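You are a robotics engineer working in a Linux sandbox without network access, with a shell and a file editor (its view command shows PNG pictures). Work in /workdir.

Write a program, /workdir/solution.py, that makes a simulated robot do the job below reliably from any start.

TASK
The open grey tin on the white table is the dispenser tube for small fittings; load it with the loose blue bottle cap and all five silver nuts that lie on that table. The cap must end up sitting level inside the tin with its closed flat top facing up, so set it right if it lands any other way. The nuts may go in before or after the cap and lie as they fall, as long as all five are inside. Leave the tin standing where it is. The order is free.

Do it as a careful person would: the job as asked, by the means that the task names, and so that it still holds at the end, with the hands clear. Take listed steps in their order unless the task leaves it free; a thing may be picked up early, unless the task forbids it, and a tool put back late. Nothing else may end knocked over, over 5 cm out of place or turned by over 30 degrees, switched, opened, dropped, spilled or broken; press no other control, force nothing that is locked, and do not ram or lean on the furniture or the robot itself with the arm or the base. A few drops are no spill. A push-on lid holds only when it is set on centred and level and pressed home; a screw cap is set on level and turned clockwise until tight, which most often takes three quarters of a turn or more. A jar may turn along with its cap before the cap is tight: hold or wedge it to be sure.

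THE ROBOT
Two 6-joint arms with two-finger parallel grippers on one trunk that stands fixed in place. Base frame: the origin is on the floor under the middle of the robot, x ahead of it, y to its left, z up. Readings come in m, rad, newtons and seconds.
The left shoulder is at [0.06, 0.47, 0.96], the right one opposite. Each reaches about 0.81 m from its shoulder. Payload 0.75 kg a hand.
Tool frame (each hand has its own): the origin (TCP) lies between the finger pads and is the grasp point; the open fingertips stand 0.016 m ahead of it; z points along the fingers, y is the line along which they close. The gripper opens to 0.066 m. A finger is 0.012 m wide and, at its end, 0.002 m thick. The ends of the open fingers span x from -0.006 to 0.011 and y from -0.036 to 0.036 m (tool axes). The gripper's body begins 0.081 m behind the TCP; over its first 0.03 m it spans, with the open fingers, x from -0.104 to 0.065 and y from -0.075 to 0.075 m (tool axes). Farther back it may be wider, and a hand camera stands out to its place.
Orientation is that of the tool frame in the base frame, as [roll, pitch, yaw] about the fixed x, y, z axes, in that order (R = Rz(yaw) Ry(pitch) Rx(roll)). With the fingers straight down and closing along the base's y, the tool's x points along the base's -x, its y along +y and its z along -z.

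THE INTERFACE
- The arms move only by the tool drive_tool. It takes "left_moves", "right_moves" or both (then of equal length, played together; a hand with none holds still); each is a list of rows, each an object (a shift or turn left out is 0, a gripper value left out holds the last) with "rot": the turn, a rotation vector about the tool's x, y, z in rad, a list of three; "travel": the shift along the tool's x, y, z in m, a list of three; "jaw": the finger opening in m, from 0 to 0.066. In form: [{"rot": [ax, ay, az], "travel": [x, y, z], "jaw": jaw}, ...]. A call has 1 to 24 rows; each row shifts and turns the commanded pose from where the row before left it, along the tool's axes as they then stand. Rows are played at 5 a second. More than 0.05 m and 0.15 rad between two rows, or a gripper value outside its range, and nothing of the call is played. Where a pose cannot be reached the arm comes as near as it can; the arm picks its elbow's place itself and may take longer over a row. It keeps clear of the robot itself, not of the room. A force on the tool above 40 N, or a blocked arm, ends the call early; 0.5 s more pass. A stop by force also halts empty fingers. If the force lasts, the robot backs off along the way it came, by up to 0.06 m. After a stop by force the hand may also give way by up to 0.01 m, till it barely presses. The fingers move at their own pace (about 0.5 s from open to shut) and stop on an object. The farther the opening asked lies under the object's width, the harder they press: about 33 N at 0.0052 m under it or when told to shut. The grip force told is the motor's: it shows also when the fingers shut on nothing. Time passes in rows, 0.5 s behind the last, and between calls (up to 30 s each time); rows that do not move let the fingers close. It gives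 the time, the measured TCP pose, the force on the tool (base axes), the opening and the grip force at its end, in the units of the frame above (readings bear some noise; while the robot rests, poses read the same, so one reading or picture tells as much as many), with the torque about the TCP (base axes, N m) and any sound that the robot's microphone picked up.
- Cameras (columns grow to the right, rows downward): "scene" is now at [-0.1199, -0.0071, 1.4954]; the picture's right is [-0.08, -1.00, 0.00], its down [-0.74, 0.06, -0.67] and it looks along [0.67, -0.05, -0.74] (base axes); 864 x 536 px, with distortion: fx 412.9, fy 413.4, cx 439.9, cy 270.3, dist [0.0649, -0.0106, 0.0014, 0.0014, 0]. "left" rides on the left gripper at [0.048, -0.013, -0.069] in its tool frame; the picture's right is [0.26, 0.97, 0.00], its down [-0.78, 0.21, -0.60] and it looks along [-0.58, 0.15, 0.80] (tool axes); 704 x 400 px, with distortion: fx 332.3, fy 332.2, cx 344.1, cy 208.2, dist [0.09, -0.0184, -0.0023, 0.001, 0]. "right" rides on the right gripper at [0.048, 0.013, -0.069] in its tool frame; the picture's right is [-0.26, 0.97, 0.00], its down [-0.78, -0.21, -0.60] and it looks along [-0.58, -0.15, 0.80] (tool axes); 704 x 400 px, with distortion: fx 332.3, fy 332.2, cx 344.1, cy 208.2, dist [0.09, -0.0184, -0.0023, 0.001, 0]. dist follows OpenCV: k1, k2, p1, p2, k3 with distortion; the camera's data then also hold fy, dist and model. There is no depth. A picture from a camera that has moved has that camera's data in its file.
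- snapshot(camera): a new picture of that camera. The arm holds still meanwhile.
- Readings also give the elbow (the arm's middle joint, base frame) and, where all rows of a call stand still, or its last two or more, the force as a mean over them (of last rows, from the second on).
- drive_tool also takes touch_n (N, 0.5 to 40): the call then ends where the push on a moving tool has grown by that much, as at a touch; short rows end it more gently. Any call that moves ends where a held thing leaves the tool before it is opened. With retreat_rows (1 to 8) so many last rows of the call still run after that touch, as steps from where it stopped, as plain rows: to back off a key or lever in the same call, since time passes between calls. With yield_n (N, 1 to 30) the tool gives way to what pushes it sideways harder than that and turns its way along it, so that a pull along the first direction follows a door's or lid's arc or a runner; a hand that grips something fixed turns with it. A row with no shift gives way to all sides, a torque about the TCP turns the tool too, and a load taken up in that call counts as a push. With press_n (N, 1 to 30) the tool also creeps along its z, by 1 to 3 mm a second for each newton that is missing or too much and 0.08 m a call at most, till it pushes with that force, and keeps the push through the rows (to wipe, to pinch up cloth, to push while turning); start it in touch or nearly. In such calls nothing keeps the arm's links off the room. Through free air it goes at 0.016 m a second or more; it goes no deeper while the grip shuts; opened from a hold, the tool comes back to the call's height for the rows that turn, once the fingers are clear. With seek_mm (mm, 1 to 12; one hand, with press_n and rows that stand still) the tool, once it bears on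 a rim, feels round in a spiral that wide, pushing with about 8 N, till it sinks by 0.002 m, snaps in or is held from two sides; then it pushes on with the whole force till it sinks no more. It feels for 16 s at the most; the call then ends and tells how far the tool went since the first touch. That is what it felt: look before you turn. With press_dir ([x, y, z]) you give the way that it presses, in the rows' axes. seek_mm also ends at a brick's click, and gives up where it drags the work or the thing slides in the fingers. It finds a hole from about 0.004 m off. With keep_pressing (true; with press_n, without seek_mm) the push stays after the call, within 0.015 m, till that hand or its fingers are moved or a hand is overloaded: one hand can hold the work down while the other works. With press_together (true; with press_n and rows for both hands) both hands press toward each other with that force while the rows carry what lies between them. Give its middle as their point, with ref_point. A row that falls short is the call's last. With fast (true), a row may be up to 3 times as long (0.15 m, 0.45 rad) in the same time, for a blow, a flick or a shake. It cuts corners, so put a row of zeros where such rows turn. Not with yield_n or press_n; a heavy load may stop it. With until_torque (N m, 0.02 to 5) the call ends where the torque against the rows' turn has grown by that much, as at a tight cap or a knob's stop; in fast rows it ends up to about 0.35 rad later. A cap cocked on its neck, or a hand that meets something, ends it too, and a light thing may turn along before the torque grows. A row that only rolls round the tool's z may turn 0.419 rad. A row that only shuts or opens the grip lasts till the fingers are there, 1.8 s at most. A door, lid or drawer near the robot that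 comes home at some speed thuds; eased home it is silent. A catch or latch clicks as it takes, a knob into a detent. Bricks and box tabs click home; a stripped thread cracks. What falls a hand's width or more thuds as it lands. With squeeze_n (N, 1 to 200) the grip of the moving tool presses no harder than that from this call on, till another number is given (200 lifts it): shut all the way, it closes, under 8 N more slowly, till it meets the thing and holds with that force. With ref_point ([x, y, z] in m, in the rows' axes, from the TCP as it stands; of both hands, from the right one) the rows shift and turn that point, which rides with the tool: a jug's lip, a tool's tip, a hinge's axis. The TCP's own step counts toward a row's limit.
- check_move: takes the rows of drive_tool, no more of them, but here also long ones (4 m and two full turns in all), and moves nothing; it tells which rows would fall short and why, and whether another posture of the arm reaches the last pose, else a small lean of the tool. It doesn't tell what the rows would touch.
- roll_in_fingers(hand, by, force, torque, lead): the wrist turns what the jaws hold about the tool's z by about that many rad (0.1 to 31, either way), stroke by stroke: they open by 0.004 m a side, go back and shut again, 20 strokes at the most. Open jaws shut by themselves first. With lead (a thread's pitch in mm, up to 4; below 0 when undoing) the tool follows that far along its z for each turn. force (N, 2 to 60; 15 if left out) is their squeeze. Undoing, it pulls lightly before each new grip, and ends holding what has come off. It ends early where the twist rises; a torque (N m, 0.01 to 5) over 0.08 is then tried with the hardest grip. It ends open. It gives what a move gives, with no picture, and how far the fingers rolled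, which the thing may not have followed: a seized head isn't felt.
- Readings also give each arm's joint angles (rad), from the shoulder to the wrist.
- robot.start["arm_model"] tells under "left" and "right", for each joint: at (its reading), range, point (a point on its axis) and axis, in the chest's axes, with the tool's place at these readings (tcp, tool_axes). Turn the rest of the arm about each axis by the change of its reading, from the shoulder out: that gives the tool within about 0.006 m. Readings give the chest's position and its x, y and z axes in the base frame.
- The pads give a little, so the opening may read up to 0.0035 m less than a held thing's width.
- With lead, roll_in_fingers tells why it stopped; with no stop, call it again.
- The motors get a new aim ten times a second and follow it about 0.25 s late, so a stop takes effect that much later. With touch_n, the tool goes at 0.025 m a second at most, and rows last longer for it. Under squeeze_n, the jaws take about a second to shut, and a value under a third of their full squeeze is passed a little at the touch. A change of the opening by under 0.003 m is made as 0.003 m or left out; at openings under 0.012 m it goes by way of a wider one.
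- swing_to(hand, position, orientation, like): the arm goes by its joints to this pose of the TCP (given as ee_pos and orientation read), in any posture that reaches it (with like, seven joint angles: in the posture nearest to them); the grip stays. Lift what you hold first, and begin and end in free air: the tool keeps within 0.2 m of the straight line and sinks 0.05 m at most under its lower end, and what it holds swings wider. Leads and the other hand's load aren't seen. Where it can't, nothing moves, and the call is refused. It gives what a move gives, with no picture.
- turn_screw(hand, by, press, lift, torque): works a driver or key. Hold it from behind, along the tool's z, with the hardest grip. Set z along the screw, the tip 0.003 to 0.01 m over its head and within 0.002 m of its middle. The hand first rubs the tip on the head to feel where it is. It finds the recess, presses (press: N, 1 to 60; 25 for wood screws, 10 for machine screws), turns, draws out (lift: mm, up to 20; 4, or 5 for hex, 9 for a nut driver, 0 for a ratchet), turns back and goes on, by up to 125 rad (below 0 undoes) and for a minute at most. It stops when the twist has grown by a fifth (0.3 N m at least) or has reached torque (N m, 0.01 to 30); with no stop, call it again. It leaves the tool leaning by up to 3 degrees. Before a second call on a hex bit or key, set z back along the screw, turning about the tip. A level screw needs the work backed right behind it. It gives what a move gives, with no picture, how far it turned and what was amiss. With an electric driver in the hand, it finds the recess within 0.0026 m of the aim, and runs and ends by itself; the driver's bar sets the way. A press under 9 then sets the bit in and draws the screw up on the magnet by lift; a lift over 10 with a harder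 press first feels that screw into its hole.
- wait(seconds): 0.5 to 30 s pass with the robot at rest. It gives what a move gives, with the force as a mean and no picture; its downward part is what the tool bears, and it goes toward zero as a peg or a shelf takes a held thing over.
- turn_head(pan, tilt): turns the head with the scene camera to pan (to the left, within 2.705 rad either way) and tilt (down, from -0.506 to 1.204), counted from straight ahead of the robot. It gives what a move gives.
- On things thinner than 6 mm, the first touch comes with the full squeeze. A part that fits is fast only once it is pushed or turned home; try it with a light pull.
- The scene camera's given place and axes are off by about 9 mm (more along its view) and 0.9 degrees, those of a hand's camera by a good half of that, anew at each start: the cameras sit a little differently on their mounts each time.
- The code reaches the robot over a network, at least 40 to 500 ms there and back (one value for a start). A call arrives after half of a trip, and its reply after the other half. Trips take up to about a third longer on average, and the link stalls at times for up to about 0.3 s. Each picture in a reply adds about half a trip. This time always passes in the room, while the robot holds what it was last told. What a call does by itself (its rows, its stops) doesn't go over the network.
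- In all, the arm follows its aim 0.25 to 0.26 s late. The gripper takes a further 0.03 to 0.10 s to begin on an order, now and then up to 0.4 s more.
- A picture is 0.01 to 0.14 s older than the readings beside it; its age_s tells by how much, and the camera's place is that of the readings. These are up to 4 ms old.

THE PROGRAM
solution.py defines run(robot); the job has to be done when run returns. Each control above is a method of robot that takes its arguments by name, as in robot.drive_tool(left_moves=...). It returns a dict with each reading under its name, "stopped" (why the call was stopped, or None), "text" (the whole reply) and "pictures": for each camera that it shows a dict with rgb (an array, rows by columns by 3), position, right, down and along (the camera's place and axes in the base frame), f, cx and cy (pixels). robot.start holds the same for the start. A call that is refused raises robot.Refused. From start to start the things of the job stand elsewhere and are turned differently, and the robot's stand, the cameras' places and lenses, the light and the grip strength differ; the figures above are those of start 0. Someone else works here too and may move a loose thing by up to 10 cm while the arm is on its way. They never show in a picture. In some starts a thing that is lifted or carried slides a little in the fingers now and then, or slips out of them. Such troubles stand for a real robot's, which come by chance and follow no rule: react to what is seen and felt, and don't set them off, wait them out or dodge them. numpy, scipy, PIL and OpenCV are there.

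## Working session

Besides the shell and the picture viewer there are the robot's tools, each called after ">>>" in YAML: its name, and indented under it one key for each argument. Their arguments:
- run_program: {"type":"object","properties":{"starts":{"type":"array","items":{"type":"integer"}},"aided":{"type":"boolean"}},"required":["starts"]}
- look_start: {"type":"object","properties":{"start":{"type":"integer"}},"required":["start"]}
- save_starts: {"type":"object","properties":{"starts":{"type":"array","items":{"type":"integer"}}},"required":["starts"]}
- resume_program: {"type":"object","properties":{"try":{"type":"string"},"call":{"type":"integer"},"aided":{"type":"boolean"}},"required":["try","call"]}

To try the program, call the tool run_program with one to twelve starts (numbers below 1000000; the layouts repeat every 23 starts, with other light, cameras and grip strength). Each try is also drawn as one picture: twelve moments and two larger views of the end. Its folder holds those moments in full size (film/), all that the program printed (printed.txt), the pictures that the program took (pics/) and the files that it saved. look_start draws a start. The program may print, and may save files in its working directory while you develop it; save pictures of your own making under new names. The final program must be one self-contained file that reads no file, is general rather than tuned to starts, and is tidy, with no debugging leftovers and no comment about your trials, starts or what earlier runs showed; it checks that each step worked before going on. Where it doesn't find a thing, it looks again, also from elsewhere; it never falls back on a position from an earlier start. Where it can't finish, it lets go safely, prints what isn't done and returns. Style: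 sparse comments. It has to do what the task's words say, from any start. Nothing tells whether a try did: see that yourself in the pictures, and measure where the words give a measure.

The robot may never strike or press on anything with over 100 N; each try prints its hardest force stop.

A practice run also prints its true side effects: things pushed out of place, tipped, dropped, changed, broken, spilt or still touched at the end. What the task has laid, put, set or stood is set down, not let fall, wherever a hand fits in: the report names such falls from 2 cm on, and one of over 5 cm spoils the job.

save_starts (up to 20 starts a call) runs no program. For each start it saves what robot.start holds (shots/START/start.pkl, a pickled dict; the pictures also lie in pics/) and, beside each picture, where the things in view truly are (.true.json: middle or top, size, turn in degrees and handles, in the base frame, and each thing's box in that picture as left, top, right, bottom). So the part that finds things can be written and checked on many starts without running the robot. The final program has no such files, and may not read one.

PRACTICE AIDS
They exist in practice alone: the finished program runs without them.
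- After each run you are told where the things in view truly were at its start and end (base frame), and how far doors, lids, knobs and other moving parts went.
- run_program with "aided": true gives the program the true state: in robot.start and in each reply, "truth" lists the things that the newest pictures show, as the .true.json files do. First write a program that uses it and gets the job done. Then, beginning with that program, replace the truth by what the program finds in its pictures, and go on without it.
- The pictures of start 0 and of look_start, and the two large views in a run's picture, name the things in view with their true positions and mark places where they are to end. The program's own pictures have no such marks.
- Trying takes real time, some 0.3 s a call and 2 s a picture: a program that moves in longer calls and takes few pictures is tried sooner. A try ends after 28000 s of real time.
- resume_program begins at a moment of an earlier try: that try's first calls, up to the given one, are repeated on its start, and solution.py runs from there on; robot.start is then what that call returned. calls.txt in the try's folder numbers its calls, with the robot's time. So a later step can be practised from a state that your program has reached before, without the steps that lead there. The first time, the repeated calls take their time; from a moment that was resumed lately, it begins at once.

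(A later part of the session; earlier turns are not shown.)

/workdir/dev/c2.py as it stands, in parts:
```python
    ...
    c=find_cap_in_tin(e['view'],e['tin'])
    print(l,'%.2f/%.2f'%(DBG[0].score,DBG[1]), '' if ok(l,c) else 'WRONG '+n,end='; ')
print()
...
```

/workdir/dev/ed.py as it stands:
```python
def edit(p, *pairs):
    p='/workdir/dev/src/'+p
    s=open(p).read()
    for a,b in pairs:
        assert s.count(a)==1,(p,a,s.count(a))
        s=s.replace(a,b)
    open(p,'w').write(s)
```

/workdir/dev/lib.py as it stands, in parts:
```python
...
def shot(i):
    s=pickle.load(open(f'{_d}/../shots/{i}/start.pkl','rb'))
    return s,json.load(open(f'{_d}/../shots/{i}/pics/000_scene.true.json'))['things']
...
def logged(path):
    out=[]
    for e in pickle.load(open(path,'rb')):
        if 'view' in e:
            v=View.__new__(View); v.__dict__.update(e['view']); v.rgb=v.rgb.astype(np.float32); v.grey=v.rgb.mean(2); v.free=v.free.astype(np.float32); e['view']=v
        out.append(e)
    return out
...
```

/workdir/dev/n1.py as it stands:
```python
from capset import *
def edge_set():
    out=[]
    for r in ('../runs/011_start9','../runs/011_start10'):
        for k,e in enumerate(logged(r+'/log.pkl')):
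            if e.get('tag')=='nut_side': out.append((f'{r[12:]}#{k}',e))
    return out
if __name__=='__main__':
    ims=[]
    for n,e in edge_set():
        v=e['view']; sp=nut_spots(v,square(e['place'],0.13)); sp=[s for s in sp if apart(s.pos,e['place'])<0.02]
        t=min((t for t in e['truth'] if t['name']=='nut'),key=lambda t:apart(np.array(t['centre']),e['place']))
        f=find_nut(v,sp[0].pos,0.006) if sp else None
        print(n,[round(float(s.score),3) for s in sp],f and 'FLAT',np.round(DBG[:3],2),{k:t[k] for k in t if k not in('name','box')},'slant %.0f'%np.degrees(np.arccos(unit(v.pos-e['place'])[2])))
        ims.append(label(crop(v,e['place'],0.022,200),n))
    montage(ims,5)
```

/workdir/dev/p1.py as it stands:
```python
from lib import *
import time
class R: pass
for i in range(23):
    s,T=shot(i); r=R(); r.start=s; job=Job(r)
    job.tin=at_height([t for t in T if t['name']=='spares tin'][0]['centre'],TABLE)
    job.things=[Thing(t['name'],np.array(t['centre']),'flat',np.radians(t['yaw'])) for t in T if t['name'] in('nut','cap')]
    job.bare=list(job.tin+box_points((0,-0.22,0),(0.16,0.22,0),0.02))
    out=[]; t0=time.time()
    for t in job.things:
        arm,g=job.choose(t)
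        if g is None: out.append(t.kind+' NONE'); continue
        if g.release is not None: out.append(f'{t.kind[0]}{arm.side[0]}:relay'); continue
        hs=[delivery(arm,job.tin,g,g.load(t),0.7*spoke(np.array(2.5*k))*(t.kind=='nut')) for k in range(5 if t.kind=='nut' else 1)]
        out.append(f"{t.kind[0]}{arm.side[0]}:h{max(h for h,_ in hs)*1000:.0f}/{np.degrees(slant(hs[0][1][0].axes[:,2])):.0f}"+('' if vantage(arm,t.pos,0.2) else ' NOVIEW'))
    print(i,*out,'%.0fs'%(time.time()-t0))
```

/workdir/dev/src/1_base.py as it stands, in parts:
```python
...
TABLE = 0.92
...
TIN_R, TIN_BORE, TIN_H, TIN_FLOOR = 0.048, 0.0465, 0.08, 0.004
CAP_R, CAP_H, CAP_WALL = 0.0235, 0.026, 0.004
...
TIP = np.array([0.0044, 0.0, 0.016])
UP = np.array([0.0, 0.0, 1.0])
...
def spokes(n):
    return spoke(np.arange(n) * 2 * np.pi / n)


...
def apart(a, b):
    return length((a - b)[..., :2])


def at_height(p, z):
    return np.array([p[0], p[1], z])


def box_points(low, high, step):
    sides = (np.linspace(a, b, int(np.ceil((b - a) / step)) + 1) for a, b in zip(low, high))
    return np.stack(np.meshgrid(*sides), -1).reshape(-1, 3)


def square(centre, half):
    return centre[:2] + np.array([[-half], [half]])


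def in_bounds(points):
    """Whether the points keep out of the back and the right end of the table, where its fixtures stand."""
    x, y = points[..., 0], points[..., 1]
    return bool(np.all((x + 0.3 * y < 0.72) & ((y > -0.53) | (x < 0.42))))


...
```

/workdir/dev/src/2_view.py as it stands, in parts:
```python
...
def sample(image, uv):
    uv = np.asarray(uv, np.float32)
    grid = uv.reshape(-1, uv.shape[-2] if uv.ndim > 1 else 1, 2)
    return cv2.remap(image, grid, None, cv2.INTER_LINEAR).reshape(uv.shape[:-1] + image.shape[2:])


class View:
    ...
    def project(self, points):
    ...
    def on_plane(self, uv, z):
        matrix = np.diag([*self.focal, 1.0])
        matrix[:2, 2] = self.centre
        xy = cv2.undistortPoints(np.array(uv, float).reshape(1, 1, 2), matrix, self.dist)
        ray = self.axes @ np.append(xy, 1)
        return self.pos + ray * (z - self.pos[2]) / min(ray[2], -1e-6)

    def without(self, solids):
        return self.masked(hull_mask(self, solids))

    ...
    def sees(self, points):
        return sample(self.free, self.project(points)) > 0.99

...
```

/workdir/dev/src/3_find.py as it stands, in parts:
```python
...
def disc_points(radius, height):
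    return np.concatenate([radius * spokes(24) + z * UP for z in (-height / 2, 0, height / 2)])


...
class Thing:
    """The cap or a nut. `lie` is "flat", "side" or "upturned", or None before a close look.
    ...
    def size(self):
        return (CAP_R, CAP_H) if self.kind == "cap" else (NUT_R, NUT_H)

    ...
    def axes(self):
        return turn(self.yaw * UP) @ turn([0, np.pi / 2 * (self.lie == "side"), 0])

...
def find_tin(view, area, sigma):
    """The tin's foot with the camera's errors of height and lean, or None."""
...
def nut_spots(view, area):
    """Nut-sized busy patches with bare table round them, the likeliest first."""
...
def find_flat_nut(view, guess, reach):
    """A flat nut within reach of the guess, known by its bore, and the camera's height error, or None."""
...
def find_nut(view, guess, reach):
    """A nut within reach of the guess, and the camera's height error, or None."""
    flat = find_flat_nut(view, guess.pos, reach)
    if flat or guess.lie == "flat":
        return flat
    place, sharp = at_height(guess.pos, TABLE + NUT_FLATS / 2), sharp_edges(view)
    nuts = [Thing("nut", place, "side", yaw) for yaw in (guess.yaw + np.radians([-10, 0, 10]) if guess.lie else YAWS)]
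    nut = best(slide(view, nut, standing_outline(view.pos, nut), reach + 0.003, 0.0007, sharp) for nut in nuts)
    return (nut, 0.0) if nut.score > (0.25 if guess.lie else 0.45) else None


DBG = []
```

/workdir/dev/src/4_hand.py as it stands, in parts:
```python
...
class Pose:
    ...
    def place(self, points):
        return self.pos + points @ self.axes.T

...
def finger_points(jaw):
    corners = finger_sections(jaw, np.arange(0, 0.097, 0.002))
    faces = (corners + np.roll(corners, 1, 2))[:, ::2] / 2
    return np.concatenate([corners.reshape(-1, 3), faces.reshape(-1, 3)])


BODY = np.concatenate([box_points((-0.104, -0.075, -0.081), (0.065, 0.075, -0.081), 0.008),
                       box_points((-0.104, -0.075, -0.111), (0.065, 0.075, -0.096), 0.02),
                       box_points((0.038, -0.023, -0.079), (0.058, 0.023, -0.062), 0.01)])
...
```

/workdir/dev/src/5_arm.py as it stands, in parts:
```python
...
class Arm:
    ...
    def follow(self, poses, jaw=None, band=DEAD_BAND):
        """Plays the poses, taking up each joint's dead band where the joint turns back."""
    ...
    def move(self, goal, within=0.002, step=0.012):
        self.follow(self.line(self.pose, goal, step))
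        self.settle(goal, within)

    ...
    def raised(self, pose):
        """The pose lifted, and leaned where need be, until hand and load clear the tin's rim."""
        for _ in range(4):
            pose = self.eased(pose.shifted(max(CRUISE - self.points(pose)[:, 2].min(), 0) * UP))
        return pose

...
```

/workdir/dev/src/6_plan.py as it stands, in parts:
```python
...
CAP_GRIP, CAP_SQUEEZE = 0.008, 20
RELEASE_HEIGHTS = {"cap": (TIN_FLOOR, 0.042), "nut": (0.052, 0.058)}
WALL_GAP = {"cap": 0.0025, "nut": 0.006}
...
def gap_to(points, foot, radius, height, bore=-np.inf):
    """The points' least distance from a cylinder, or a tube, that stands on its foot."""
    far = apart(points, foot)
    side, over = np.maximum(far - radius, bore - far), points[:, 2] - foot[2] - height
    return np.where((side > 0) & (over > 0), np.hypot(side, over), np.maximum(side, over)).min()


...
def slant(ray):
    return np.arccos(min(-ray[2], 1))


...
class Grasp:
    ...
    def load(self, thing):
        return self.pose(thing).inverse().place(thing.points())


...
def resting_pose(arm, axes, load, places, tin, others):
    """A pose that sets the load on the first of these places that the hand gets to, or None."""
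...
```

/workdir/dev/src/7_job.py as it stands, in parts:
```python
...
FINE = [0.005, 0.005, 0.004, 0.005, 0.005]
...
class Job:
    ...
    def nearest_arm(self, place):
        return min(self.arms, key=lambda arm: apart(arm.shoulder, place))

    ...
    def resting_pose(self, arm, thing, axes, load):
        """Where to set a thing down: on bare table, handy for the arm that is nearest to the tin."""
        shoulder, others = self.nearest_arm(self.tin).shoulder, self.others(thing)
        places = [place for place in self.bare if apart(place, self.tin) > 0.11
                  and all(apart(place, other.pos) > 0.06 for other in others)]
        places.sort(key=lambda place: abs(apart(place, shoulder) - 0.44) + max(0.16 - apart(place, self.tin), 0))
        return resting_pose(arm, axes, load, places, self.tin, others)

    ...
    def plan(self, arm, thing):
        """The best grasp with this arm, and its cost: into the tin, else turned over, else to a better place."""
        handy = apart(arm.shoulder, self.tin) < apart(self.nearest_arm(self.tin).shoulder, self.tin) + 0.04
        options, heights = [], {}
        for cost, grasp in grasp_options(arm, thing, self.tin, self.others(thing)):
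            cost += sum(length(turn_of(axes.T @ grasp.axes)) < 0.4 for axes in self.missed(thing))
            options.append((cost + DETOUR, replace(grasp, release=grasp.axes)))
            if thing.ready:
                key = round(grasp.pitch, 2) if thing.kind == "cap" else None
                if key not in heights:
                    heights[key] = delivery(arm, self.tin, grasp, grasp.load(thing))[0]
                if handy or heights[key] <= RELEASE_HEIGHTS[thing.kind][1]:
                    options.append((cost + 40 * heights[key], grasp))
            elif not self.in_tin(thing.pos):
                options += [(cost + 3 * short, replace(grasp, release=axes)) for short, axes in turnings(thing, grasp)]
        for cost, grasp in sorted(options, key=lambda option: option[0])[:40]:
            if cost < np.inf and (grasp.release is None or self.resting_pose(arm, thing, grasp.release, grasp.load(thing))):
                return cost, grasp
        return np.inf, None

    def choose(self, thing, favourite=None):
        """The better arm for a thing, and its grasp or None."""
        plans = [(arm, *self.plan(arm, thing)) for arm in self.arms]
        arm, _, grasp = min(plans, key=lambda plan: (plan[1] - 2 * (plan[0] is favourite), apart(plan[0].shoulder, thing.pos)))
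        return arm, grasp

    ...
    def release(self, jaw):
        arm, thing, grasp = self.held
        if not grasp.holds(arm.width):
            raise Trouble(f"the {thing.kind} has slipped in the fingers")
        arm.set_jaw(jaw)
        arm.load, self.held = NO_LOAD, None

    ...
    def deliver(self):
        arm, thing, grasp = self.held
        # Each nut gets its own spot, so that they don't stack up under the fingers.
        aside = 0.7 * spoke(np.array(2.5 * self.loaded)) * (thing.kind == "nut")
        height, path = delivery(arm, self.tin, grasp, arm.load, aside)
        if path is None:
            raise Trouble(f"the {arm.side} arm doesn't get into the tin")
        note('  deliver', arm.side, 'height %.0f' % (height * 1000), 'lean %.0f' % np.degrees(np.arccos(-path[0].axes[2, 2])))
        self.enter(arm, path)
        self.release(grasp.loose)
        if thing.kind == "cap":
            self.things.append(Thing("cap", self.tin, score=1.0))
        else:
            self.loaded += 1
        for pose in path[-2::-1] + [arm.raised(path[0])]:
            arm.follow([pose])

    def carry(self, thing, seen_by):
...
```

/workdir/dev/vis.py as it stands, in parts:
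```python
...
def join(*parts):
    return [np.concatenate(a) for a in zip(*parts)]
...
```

```bash
cd /workdir/dev; cat > r1.py <<'EOF'
from capset import *
import sys
for r in sys.argv[1:]:
    L=logged(f'../runs/{r}/log.pkl'); last=None; ims=[]
    print(r)
    for k,e in enumerate(L):
        t=[t for t in (e['truth'] or []) if t['name']=='spares tin']
        if not t: continue
        c=np.array(t[0]['centre'][:2]+[t[0]['yaw']/1000])
        P=Pose(**e['pose'])
        if e['tag'] in('release',) or (last is not None and abs(c-last).max()>0.0011):
            s=''
            if e['tag']=='release':
                f=find_tin(e['view'],square(e['tin'],0.03),FINE)
                pts=P.place(np.concatenate([finger_points(e['width']+0.008)])); body=P.place(BODY)
                if f:
                    foot=f[0]-f[1]*UP
                    s='seen %s dz %.1f gap fingers %.1f (planned %.1f) body %.1f'%((f[0]-e['tin'])[:2]*1000,f[1]*1000,1000*gap_to(pts,foot,TIN_R,TIN_H,TIN_BORE),1000*gap_to(pts,e['tin'],TIN_R,TIN_H,TIN_BORE),1000*gap_to(body,foot,TIN_R,TIN_H))
            print(' ',k,e['tag'],e['caller'],e['side'],'lean %.0f'%np.degrees(slant(P.axes[:,2])),'moved',(c-last)*1000 if last is not None else '',s)
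        last=c
EOF
python r1.py 013_start132 013_start131 013_start135 013_start123
```

```text
013_start132
  6 release deliver left lean 30 moved [-1.  1.  0.] seen [-1.2  1.9] dz -0.1 gap fingers 3.5 (planned 3.1) body 24.8
  13 release deliver left lean 28 moved [0. 0. 0.] seen [ 0.8 -1.4] dz 2.2 gap fingers 10.1 (planned 9.2) body 46.6
  20 release deliver right lean 32 moved [0. 0. 0.] seen [1.5 0.8] dz -1.1 gap fingers 5.0 (planned 6.1) body 39.2
  25 release deliver right lean 33 moved [0. 0. 0.] seen [ 0.1 -0.2] dz -2.1 gap fingers 4.2 (planned 5.7) body 38.4
  26 look_at_table inspect right lean 0 moved [ -2. -10.  -3.] 
  30 release deliver right lean 35 moved [0. 0. 0.] seen [ 0.3 -0.1] dz 0.2 gap fingers 6.4 (planned 6.5) body 35.4
  35 release deliver left lean 28 moved [0. 0. 0.] seen [ 0.8 -0.6] dz 0.3 gap fingers 6.6 (planned 6.9) body 46.1
  36 look_at_table inspect left lean 24 moved [-5. -1. -4.] 
013_start131
  6 release deliver left lean 40 moved [ 0. -1.  0.] seen [ 0.9 -0.8] dz 0.2 gap fingers 0.0 (planned 0.2) body 20.1
  13 release deliver left lean 40 moved [0. 0. 0.] seen [-0.6 -0.2] dz -0.9 gap fingers 3.7 (planned 4.3) body 33.2
  14 calibrate use right lean 25 moved [-1.  0. -2.] 
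  21 release deliver right lean 42 moved [0. 0. 0.] seen [-0.2  0.7] dz -0.0 gap fingers 3.1 (planned 3.4) body 32.2
  22 look_at_table inspect right lean 10 moved [ 1. -6. -6.] 
  32 release deliver right lean 42 moved [0. 0. 0.] seen [-0.5  0.3] dz -0.0 gap fingers 2.3 (planned 2.4) body 33.5
  33 look_at_table inspect left lean 21 moved [-4. -8.  1.] 
  37 release deliver left lean 40 moved [0. 0. 0.] seen [-0.3 -0.8] dz -0.4 gap fingers 5.1 (planned 5.5) body 33.0
  38 look_at_table inspect right lean 34 moved [-7.  0. -8.] 
013_start135
  50 release deliver right lean 22 moved [0. 0. 0.] 
  55 release deliver right lean 23 moved [0. 0. 0.] seen [-0.6 -0.3] dz -0.1 gap fingers 8.9 (planned 8.6) body 31.2
  60 release deliver right lean 20 moved [0. 0. 0.] seen [-0.9 -0.7] dz 0.3 gap fingers 10.4 (planned 10.1) body 37.5
  65 release deliver left lean 42 moved [0. 0. 0.] seen [1.4 0.2] dz 0.2 gap fingers 4.2 (planned 4.7) body 33.1
  66 look_at_table inspect left lean 1 moved [-8.  0. -9.] 
  70 release deliver left lean 43 moved [0. 0. 0.] seen [ 0.2 -0.1] dz -0.1 gap fingers 2.8 (planned 3.0) body 31.9
013_start123
  6 release deliver left lean 35 moved [0. 0. 0.] seen [ 0.5 -0.7] dz 1.1 gap fingers 1.9 (planned 1.5) body 20.1
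  7 calibrate use right lean 15 moved [-2.  4.  1.] 
  16 release deliver left lean 32 moved [0. 0. 0.] seen [-0.2  0.1] dz 0.8 gap fingers 7.0 (planned 6.7) body 37.8
  21 release deliver left lean 30 moved [0. 0. 0.] seen [-0.7  0.9] dz -0.2 gap fingers 4.1 (planned 3.8) body 45.1
  22 look_at_table inspect right lean 15 moved [-4. -1. -4.] 
  26 release deliver right lean 20 moved [0. 0. 0.] seen [ 0.5 -0.6] dz 0.7 gap fingers 8.1 (planned 7.0) body 34.9
  31 release deliver right lean 22 moved [0. 0. 0.] seen [ 0.2 -0.2] dz 0.4 gap fingers 11.2 (planned 11.4) body 29.1
  36 release deliver right lean 17 moved [0. 0. 0.] seen [0.8 0.6] dz 0.2 gap fingers 10.3 (planned 10.8) body 38.1
```

```bash
cd /workdir/runs; cat 013_start131/log.txt | sed 's/array//g; s/([ ]*\[/[/g; s/\])/]/g' | awk 'NR>20' | grep -v "^  at\|grip\|\[\]$" | cut -c1-260 | head -90
```

```text
 pick left nut flat [0.422 0.075 0.924] pitch 5 into tin
  refine [-1.343 -1.285  0.   ] dz -1.4 0.99 flat
  refine [-0.104  0.049  0.   ] dz 0.6 1.00 flat
  deliver left height 53 lean 40
  align left [ 0.235 -0.33   0.   ] dz 1.3 [-0.     0.003  0.   ]
  mount right None
  mount right [ 7.752  1.565 -3.833]
  align right [  0.481 -17.413   0.   ] dz 5.4 [2.311 0.229 0.   ]
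inspect right [ 0.421 -0.258] [('nut', 'flat', [ 0.494, -0.242], 0.73), ('nut', 'flat', [ 0.414, -0.252], 0.92)]
 pick right nut flat [ 0.414 -0.252  0.924] pitch -0 into tin
  refine [-0.67   0.876  0.   ] dz -4.9 0.94 flat
  refine [-0.081 -0.198  0.   ] dz -0.9 0.67 flat
  deliver right height 57 lean 43
  align right [-0.085  2.221  0.   ] dz 4.7 [-0.052 -0.027  0.   ]
inspect right [ 0.494 -0.242] [('nut', 'flat', [ 0.492, -0.244], 0.78)]
 pick right nut flat [ 0.492 -0.244  0.924] pitch -0 into tin
  refine [-1.243  1.253  0.   ] dz -4.8 0.78 flat
  refine [-0.239 -0.148  0.   ] dz -0.4 0.80 flat
  deliver right height 57 lean 43
   [call 113] stopped: stopped in row 15 (right hand): the held thing left the tool; the commanded pose is now the measured one
TROUBLE the right arm stopped: stopped in row 15 (right hand): the held thing left the tool; the commanded pose is now the measured one
survey [0.517 0.016 0.92 ] [('nut', [ 0.514, -0.174], 0.105), ('nut', [ 0.66 , -0.195], 0.083), ('nut', [0.435, 0.297], 0.083), ('nut', [ 0.232, -0.472], 0.028), ('nut', [0.392, 0.36 ], 0.024)] 101
inspect right [ 0.514 -0.174] [('nut', 'flat', [ 0.507, -0.178], 0.79)]
 pick right nut flat [ 0.507 -0.178  0.924] pitch -0 into tin
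  refine [0.426 3.632 0.   ] dz -0.0 0.97 flat
TROUBLE the nut is not where it lay
survey [0.517 0.016 0.92 ] [('nut', [ 0.48 , -0.227], 0.109), ('nut', [0.435, 0.297], 0.084), ('nut', [ 0.66 , -0.195], 0.081), ('nut', [ 0.232, -0.472], 0.028), ('nut', [0.392, 0.36 ], 0.023)] 111
inspect right [ 0.48  -0.227] [('nut', 'flat', [ 0.47, -0.23], 0.89)]
 pick right nut flat [ 0.47  -0.23   0.924] pitch -0 into tin
  refine [-0.409  1.726  0.   ] dz -0.5 0.95 flat
  refine [ 0.223 -0.114  0.   ] dz 0.3 0.99 flat
  deliver right height 57 lean 43
  align right [ 1.399 -4.856  0.   ] dz 5.2 [-0.046 -0.021  0.   ]
inspect left [0.435 0.297] [('nut', 'flat', [0.442, 0.296], 0.96)]
 pick left nut flat [0.442 0.296 0.924] pitch -0 into tin
  refine [-0.072 -2.213  0.   ] dz -1.8 0.99 flat
  refine [ 0.211 -0.466  0.   ] dz -0.3 0.99 flat
  deliver left height 55 lean 40
  align left [ -4.18  -13.632   0.   ] dz 1.4 [-0.04  -0.029  0.   ]
inspect right [ 0.66  -0.195] [('nut', 'flat', [ 0.65 , -0.193], 0.96)]
 pick right nut flat [ 0.65  -0.193  0.924] pitch 30 into tin
  refine [-3.806 -1.198  0.   ] dz 0.8 0.97 flat
  refine [0.369 0.401 0.   ] dz 0.3 0.94 flat
  deliver right height 52 lean 40
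  align right [-10.985  -8.885   0.   ] dz -1.3 [-0.02 -0.04  0.  ]
   [call 201] stopped: stopped in row 1 (right hand): the held thing left the tool; the commanded pose is now the measured one
TROUBLE the right arm stopped: stopped in row 1 (right hand): the held thing left the tool; the commanded pose is now the measured one
survey [0.517 0.016 0.92 ] [('nut', [ 0.243, -0.464], 0.032), ('nut', [0.403, 0.369], 0.024), ('nut', [0.361, 0.43 ], 0.012)] 122
survey [0.517 0.016 0.92 ] [('nut', [0.318, 0.206], 0.024), ('nut', [0.402, 0.37 ], 0.023), ('nut', [ 0.238, -0.458], 0.021)] 122
inspect left [0.318 0.206] [('nut', 'side', [0.334, 0.122], 0.46)]
survey [0.517 0.016 0.92 ] [('nut', [0.403, 0.371], 0.03), ('nut', [0.317, 0.198], 0.026), ('nut', [ 0.237, -0.464], 0.019)] 121
inspect right [ 0.237 -0.464] [('nut', 'flat', [ 0.254, -0.442], 0.4)]
 pick right nut flat [ 0.254 -0.442  0.924] pitch -15 into tin
TROUBLE the nut is not where it lay
survey [0.517 0.016 0.92 ] [('nut', [0.403, 0.371], 0.03), ('nut', [0.317, 0.198], 0.025), ('nut', [ 0.237, -0.463], 0.019)] 122
inspect right [ 0.237 -0.463] [('nut', 'flat', [ 0.254, -0.441], 0.37)]
 pick right nut flat [ 0.254 -0.441  0.924] pitch -15 into tin
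TROUBLE the nut is not where it lay
survey [0.517 0.016 0.92 ] [('nut', [0.403, 0.371], 0.029), ('nut', [0.317, 0.198], 0.026), ('nut', [ 0.237, -0.463], 0.018)] 121
survey [0.517 0.016 0.92 ] [('nut', [ 0.238, -0.459], 0.023), ('nut', [0.257, 0.19 ], 0.008), ('nut', [ 0.629, -0.325], 0.007)] 123
survey [0.517 0.016 0.92 ] [('nut', [0.402, 0.371], 0.026), ('nut', [0.316, 0.198], 0.025), ('nut', [0.361, 0.429], 0.015)] 122
survey [0.517 0.016 0.92 ] [('nut', [0.403, 0.369], 0.027), ('nut', [ 0.239, -0.457], 0.015), ('nut', [0.257, 0.183], 0.009)] 120
inspect right [ 0.34 -0.36] [('nut', 'flat', [ 0.273, -0.366], 0.33)]
inspect right [ 0.273 -0.366] [('nut', 'side', [ 0.267, -0.425], 0.47)]
inspect right [ 0.46  -0.216] [('nut', 'flat', [ 0.365, -0.201], 0.36)]
```

View /workdir/runs/013_start131/film.png

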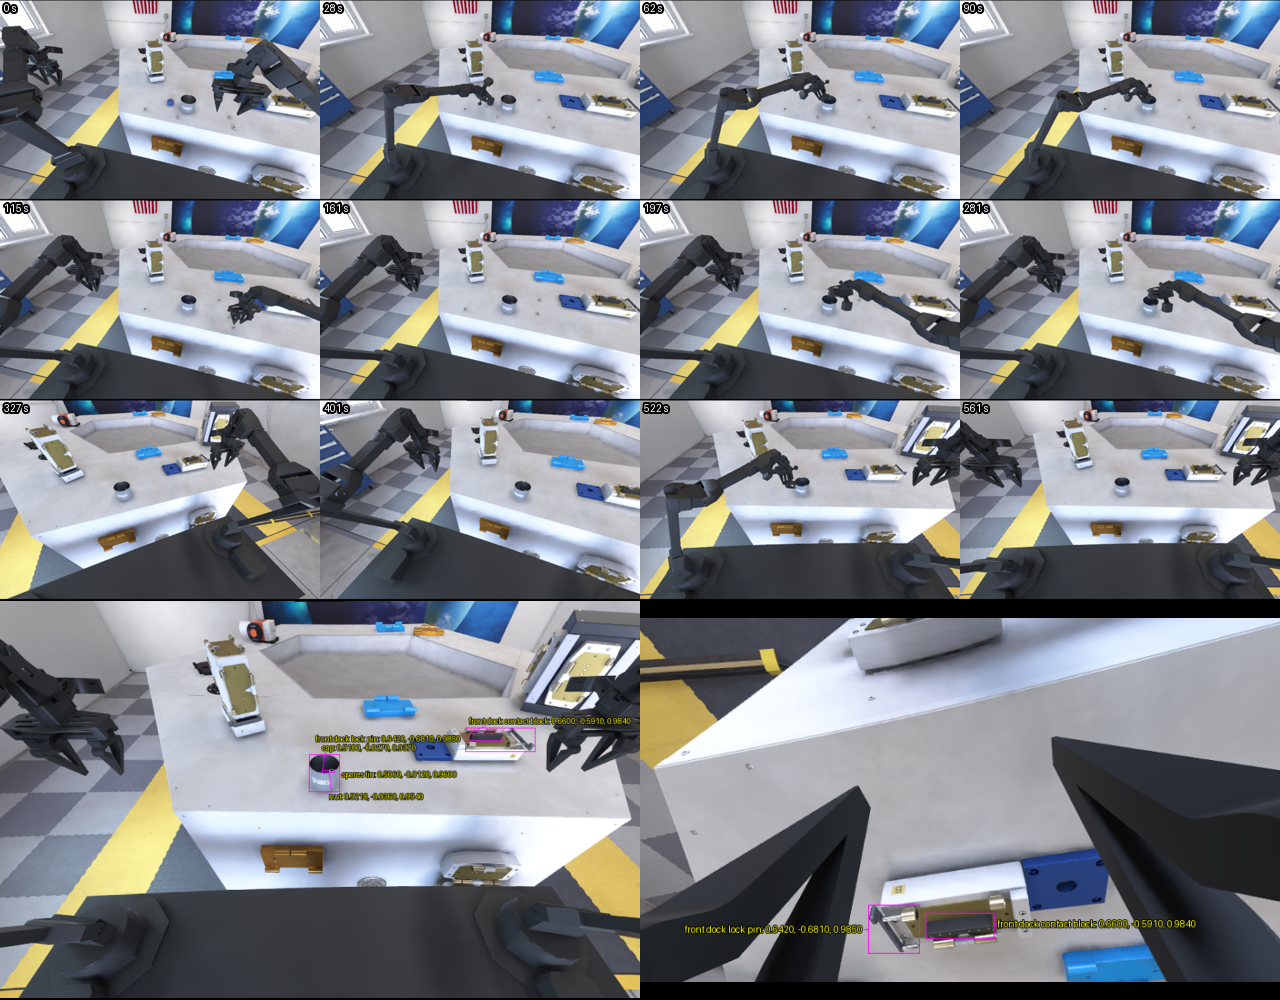

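```bash
cd /workdir/dev; cat > n3.py <<'EOF'
from capset import *
import lib; lib.note=lambda *a: None
T=[];F=[];S=[];miss=[]
for r in sorted(glob.glob('../runs/01[023]_start*')):
    for k,e in enumerate(logged(r+'/log.pkl')):
        if e['tag'] not in('inspect','look_at_table') or e['truth'] is None: continue
        v=e['view'].without([e['tin']+TIN_H/2*UP+disc_points(TIN_R,TIN_H)]); c=v.on_plane(v.project(Pose(**e['pose']).place(TIP)),TABLE)
        if apart(c,e['tin'])<0.05: continue
        for s in nut_spots(v,square(c,0.13)):
            true=any(t['name']=='nut' and apart(np.array(t['centre']),s.pos)<0.035 for t in e['truth'])
            f=find_flat_nut(v,s.pos,0.006); row=(round(float(DBG[0]),2),round(float(DBG[2]),2),round(float(s.score),3),round(float(apart(s.pos,c)),2),r[-12:],k,s.pos[:2].round(2).tolist())
            if true: (T if f else miss).append(row)
            elif f: F.append(row)
            else:
                n=find_nut(v,s,0.006)
                if n: S.append((round(float(n[0].score),2),)+row[2:])
print(len(T),'true low match',sorted(T)[:8]); print('true low spot',sorted(T,key=lambda r:r[2])[:5]); print('true low beat',sorted(T,key=lambda r:r[1])[:4])
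print('missed',len(miss),miss[:12]); print('false flat',len(F),sorted(F)[::-1][:12]); print('false standing',len(S),sorted(S)[::-1][:14])
EOF
python n3.py
```

```text
190 true low match [(0.4, 0.94, 0.033, 0.09, '013_start135', 17, [0.51, 0.22]), (0.41, 0.84, 0.035, 0.09, '013_start135', 29, [0.51, 0.22]), (0.41, 1.05, 0.048, 0.09, '013_start135', 20, [0.51, 0.22]), (0.42, 0.87, 0.027, 0.09, '013_start135', 23, [0.51, 0.22]), (0.6, 1.54, 0.041, 0.14, '013_start131', 2, [0.42, 0.06]), (0.61, 0.45, 0.075, 0.14, 's/010_start7', 21, [0.38, 0.04]), (0.62, 1.38, 0.036, 0.09, '013_start136', 16, [0.36, -0.09]), (0.63, 0.57, 0.115, 0.0, '/010_start10', 15, [0.36, -0.03])]
true low spot [(0.42, 0.87, 0.027, 0.09, '013_start135', 23, [0.51, 0.22]), (0.72, 0.71, 0.03, 0.16, 's/010_start7', 39, [0.43, -0.15]), (0.4, 0.94, 0.033, 0.09, '013_start135', 17, [0.51, 0.22]), (0.41, 0.84, 0.035, 0.09, '013_start135', 29, [0.51, 0.22]), (0.62, 1.38, 0.036, 0.09, '013_start136', 16, [0.36, -0.09])]
true low beat [(0.79, 0.14, 0.118, 0.09, '012_start130', 9, [0.35, -0.05]), (0.82, 0.16, 0.075, 0.14, '013_start132', 9, [0.47, -0.1]), (0.73, 0.23, 0.135, 0.08, '013_start131', 17, [0.5, -0.24]), (0.79, 0.24, 0.134, 0.0, '013_start131', 22, [0.49, -0.24])]
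missed 11 [(0.23, 1.07, 0.035, 0.07, '/010_start10', 10, [0.35, -0.03]), (0.46, 0.01, 0.019, 0.02, '012_start126', 9, [0.3, 0.25]), (0.17, 0.42, 0.026, 0.15, '013_start133', 21, [0.41, 0.05]), (0.07, 0.13, 0.021, 0.09, '013_start135', 8, [0.51, 0.22]), (0.09, 0.37, 0.02, 0.09, '013_start135', 11, [0.51, 0.22]), (0.08, 0.19, 0.024, 0.09, '013_start135', 14, [0.51, 0.22]), (0.21, 0.61, 0.025, 0.09, '013_start135', 26, [0.51, 0.22]), (0.08, 0.35, 0.021, 0.09, '013_start135', 32, [0.51, 0.22]), (0.06, 0.25, 0.023, 0.09, '013_start135', 35, [0.51, 0.22]), (0.08, 0.28, 0.022, 0.09, '013_start135', 38, [0.51, 0.22]), (0.06, 0.34, 0.023, 0.09, '013_start135', 41, [0.51, 0.22])]
false flat 4 [(0.38, 0.68, 0.011, 0.03, '013_start131', 55, [0.25, -0.44]), (0.38, 0.67, 0.009, 0.03, '013_start131', 51, [0.25, -0.44]), (0.36, 2.33, 0.018, 0.07, '013_start123', 22, [0.31, -0.17]), (0.36, 0.26, 0.025, 0.09, '013_start131', 79, [0.37, -0.2])]
false standing 9 [(0.56, 0.018, 0.1, '/010_start10', 33, [0.25, -0.38]), (0.54, 0.042, 0.16, '012_start126', 14, [0.24, -0.25]), (0.54, 0.011, 0.11, '012_start127', 16, [0.27, -0.24]), (0.52, 0.019, 0.11, '/010_start16', 38, [0.73, -0.44]), (0.51, 0.026, 0.07, '/010_start16', 13, [0.35, -0.28]), (0.48, 0.036, 0.1, 's/010_start7', 15, [0.25, -0.3]), (0.47, 0.018, 0.16, '013_start134', 9, [0.27, 0.07]), (0.47, 0.005, 0.05, '013_start131', 74, [0.27, -0.42]), (0.46, 0.004, 0.07, 's/010_start7', 77, [0.32, 0.36])]
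```

```bash
cd /workdir/dev; cat > n4.py <<'EOF'
from n1 import *
import lib; lib.note=lambda *a: None
def halo(v,n):
    foot=at_height(n.pos,TABLE); out=[]
    for r in (0.006,0.008,0.010,0.012):
        ring=lambda r: np.log(sample(v.grey,v.project(foot+r*spokes(32)))+10)
        d=np.median(ring(0.024))-ring(r); out.append('%.2f/%.2f'%(np.median(d),np.percentile(d,25)))
    return ' '.join(out)
for n,e in edge_set():
    v=e['view']; t=min((t for t in e['truth'] if t['name']=='nut'),key=lambda t:apart(np.array(t['centre']),e['place']))
    if t['tilt']!=90: continue
    sp=[s for s in nut_spots(v,square(e['place'],0.13)) if apart(s.pos,e['place'])<0.02]
    f=find_nut(v,Thing('nut',sp[0].pos if sp else e['place']),0.006 if sp else 0.012)
    print('T',bool(sp),f and '%.2f'%f[0].score, f and halo(v,f[0]))
ims=[]
for r,k,p in [('010_start10',33,[0.25,-0.38]),('012_start126',14,[0.24,-0.25]),('012_start127',16,[0.27,-0.24]),('010_start16',38,[0.73,-0.44]),('010_start16',13,[0.35,-0.28]),('010_start7',15,[0.25,-0.3]),('013_start134',9,[0.27,0.07]),('013_start131',74,[0.27,-0.42]),('010_start7',77,[0.32,0.36])]:
    v=logged(f'../runs/{r}/log.pkl')[k]['view']; p=at_height(p,TABLE)
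    s=min(nut_spots(v,square(p,0.06)),key=lambda s:apart(s.pos,p),default=None)
    f=s and find_nut(v,s,0.006)
    if f: print('F %.2f'%f[0].score,halo(v,f[0]))
EOF
python n4.py
```

```text
T True 0.72 0.22/0.09 0.30/0.18 0.19/0.13 0.15/0.10
T False None None
T True 0.65 0.26/-0.06 0.21/0.18 0.24/0.13 0.17/0.09
T True 0.67 0.48/0.31 0.35/0.27 0.27/0.16 0.20/0.14
T True 0.45 0.49/0.38 0.37/0.35 0.27/0.15 0.14/0.09
T True 0.50 0.34/0.02 0.28/0.12 0.20/0.16 0.14/0.11
T False None None
T True 0.52 0.36/0.27 0.30/0.21 0.21/0.15 0.13/0.11
T True 0.52 0.51/0.16 0.35/0.16 0.21/0.16 0.14/0.09
T True None None
T True 0.64 0.27/0.16 0.24/0.18 0.18/0.15 0.13/0.12
T False None None
T True None None
T True 0.72 0.40/0.12 0.31/0.22 0.20/0.17 0.12/0.09
T True 0.55 0.41/0.37 0.36/0.28 0.23/0.18 0.12/0.09
F 0.54 -0.15/-1.13 -0.35/-1.14 0.03/-1.14 0.02/-1.14
F 0.56 0.57/0.06 0.56/-0.04 0.12/-0.04 0.06/-0.04
F 0.52 -0.82/-0.85 -0.73/-0.84 -0.61/-0.82 -0.34/-0.77
F 0.50 0.13/-0.48 0.07/-0.59 0.13/-0.36 0.27/-0.93
F 0.50 -0.14/-0.50 -0.04/-0.49 0.02/-0.50 -0.05/-0.50
F 0.47 -0.08/-0.10 -0.10/-0.28 -0.12/-0.28 -0.13/-0.25
F 0.47 -0.43/-0.50 -0.07/-0.41 0.01/-0.13 -0.06/-0.24
```

```bash
cd /workdir/dev; python - <<'EOF'
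from ed import edit
edit('3_find.py',('''    flat = find_flat_nut(view, guess.pos, reach)
    if flat or guess.lie == "flat":
        return flat
''','''    flat = find_flat_nut(view, guess.pos, reach)
    if guess.lie == "flat" or flat and flat[0].score > 0.5:
        return flat
'''),
('''    return (nut, 0.0) if nut.score > (0.25 if guess.lie else 0.45) else None
''','''    # Unlike a mark on the table, it has a shadow all round its foot.
    rings = at_height(nut.pos, TABLE) + np.array([0.010, 0.024])[:, None, None] * spokes(32)
    near, far = np.log(sample(view.grey, view.project(rings)) + 10)[:, view.sees(rings).all(0)]
    shadowed = len(near) > 16 and np.median(far) - np.percentile(near, 75) > 0.07
    return (nut, 0.0) if shadowed and nut.score > 0.3 else None
'''))
edit('6_plan.py',('RELEASE_HEIGHTS = {"cap": (TIN_FLOOR, 0.042), "nut": (0.052, 0.058)}','RELEASE_HEIGHTS = {"cap": (TIN_FLOOR, 0.048), "nut": (0.052, 0.058)}'))
edit('7_job.py',('''        for pose in path[-2::-1] + [arm.raised(path[0])]:
            arm.follow([pose])
''','''        arm.move(arm.raised(arm.pose), within=0.008)
'''),
('''        """Where to set a thing down: on bare table, handy for the arm that is nearest to the tin."""
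        shoulder, others = self.nearest_arm(self.tin).shoulder, self.others(thing)
        places = [place for place in self.bare if apart(place, self.tin) > 0.11
                  and all(apart(place, other.pos) > 0.06 for other in others)]
        places.sort(key=lambda place: abs(apart(place, shoulder) - 0.44) + max(0.16 - apart(place, self.tin), 0))
''','''        """Where to set a thing down: on bare table, handy for the arm that is nearest to the tin."""
        shoulder, others = self.nearest_arm(self.tin).shoulder, self.others(thing)
        places = [place for place in self.bare if apart(place, self.tin) > 0.11 and apart(place, shoulder) < 0.6
                  and all(apart(place, other.pos) > 0.06 for other in others)]
        places.sort(key=lambda place: abs(apart(place, shoulder) - 0.44) + max(0.16 - apart(place, self.tin), 0))
'''),
('''        for cost, grasp in sorted(options, key=lambda option: option[0])[:40]:
            if cost < np.inf and (grasp.release is None or self.resting_pose(arm, thing, grasp.release, grasp.load(thing))):
                return cost, grasp
        return np.inf, None
''','''        hopeless = set()
        for cost, grasp in sorted(options, key=lambda option: option[0]):
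            if grasp.release is None:
                return cost, grasp
            tilt = tuple(grasp.release[2].round(2))
            if tilt not in hopeless and self.resting_pose(arm, thing, grasp.release, grasp.load(thing)):
                return cost, grasp
            hopeless.add(tilt)
        return np.inf, None
'''),
('''                if handy or heights[key] <= RELEASE_HEIGHTS[thing.kind][1]:
''','''                if heights[key] <= (TIN_H if handy else RELEASE_HEIGHTS[thing.kind][1]):
'''))
EOF
python p1.py | grep -n "relay\|NO\|^20\|^16\|^4 "; cat > p2.py <<'EOF'
from lib import *
import time
class R: pass
rng=np.random.default_rng(0)
for i in (16,20,4,11,18,10,2):
    s,T=shot(i); r=R(); r.start=s; job=Job(r)
    job.tin=at_height([t for t in T if t['name']=='spares tin'][0]['centre'],TABLE)
    job.bare=list(job.tin+box_points((0,-0.22,0),(0.16,0.22,0),0.02))
    print(i,job.tin[:2].round(2).tolist()); t0=time.time()
    for x in np.arange(0.66,0.29,-0.06):
        row=''
        for y in np.arange(0.36,-0.37,-0.06):
            cell=''
            for kind,lie in (('cap','flat'),('cap','side'),('cap','upturned'),('nut','flat')):
                t=Thing(kind,np.array([x,y,TABLE+(CAP_R if lie=='side' else 0.013 if kind=='cap' else 0.004)]),lie,rng.uniform(0,6.28)); job.things=[t]
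                if apart(t.pos,job.tin)<TIN_R+t.size[0]+0.002 or not in_bounds(t.pos): cell+=' '; continue
                arm,g=job.choose(t)
                cell+='X' if g is None else arm.side[0] if g.release is None else ('T' if abs(g.release[2]-g.axes[2]).max()>0.1 else 'm')
            row+=cell+'|'
        print('  %.2f'%x,row)
    print('  %.0fs'%(time.time()-t0))
    if i==4: break
EOF
timeout 560 python p2.py
```

```text
5:4 cr:h40/35 nl:h54/40 nr:h52/0 nr:h52/0 nl:h53/40 nr:h52/0 1s
17:16 cl:h44/40 nl:h53/40 nr:h54/40 nr:h57/40 nl:h54/40 nr:h57/40 1s
21:20 cl:h44/40 nl:h54/40 nr:h52/23 nr:h52/23 nl:h54/40 nr:h52/23 1s
16 [0.52, 0.0]
  0.66     |    |    |lmTX|XXXX|XXXX|XXXX|rXXX|rXXr|rXXr|rXXr|rXXr|rXXr|
  0.60 lmTl|lXTX|lXTl|lXTl|lXTl|lXTl|XXXX|rXXr|rXXr|rXXr|rXXr|rXXr|rXXr|
  0.54 lTTl|lTTl|lmTl|lmTl|lTTl|   X|    |   r|rXXr|rXXr|rXXr|rXXr|rXXr|
  0.48 lmTl|lTTl|lTTl|lTTl|lTTl|   l|    |rXXr|rXXr|rXXr|rXXr|rXXr|rXXr|
  0.42 lTTl|lTTl|lTTl|lTTl|lTTl|lTTl|lmTr|lmTr|lXTr|rXXr|rXXr|rXXr|rXXr|
  0.36 lTTl|lTTl|lTTl|lTTl|rTTl|lmTl|lmTl|rXTr|lTTr|rXTr|rXXr|rXXr|rXXr|
  0.30 lmTl|lTTl|lTTl|lTTl|rTTl|lTTl|lTTl|rmTr|lXTr|lXTr|rXXr|rXXr|rXXr|
  32s
20 [0.46, -0.04]
  0.66     |    |    |XXXX|XXXX|XXXX|XXXX|XXXX|rmTr|rXTr|rmTr|rTTr|rTTr|
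  0.60 XXXX|lXXl|lXXl|lXXl|lXXl|lXXl|XXXX|rXTX|rmTr|rXTr|rTTr|rmTr|rTTr|
  0.54 lXXl|lXXl|lXXl|lXXl|lXXl|lXXl|lXXl|XXXr|rXTr|rTTr|rmTr|rTTr|rTTr|
  0.48 lXXl|lXXl|lXXl|lXXl|lXXl|lXXl|    |    |rmTr|rmTr|rTTr|rTTr|rTTr|
  0.42 lXXl|lXXl|lXXl|lXXl|lXTl|lXTl|   l|    |rTTr|rTTr|rTTr|rTTr|rTTr|
  0.36 lXXl|lXXl|lXXl|lXTl|rXTl|rTTl|rXTr|rmTr|rTTr|rTTr|rTTr|rTTr|rTTr|
  0.30 lXXl|lXXl|lXXl|lXTl|rXTl|rXTl|rmTr|rTTr|rTTr|rTTr|rTTr|rmTr|rTTr|
  43s
4 [0.36, -0.11]
  0.66     |    |    |mXTX|mmTX|XXXX|XXXX|rXXr|rmTr|rXTr|rmTr|rXTr|rmTr|
  0.60 mmTX|lXTl|lXTl|lXTl|lTTl|lXTl|rmTl|rTTr|rmTr|rXTr|rTTr|rmTr|rTTr|
  0.54 lmTl|lTTl|lTTl|lmTl|lmTl|lTTl|rTTl|rTTr|rXTr|rTTr|rmTr|rmTr|rTTr|
  0.48 lTTl|lTTl|lTTl|lTTl|lTTl|lTTl|rTTl|rTTl|rTTr|rmTr|rTTr|rTTr|rTTr|
  0.42 lTTl|lTTl|lTTl|lTTl|lTTl|rmTl|rXTl|lXTl|   r|rTTr|rTTr|rTTr|rTTr|
  0.36 lTTl|lTTl|lTTl|lTTl|rTTl|rTTl|rTTl|    |    |   r|rTTr|rTTr|rTTr|
  0.30 lTTl|lTTl|lTTl|lTTl|rTTl|rTTl|rmTr|rTTr|   X|rmTr|rTTr|rTTr|rTTr|
  42s
```

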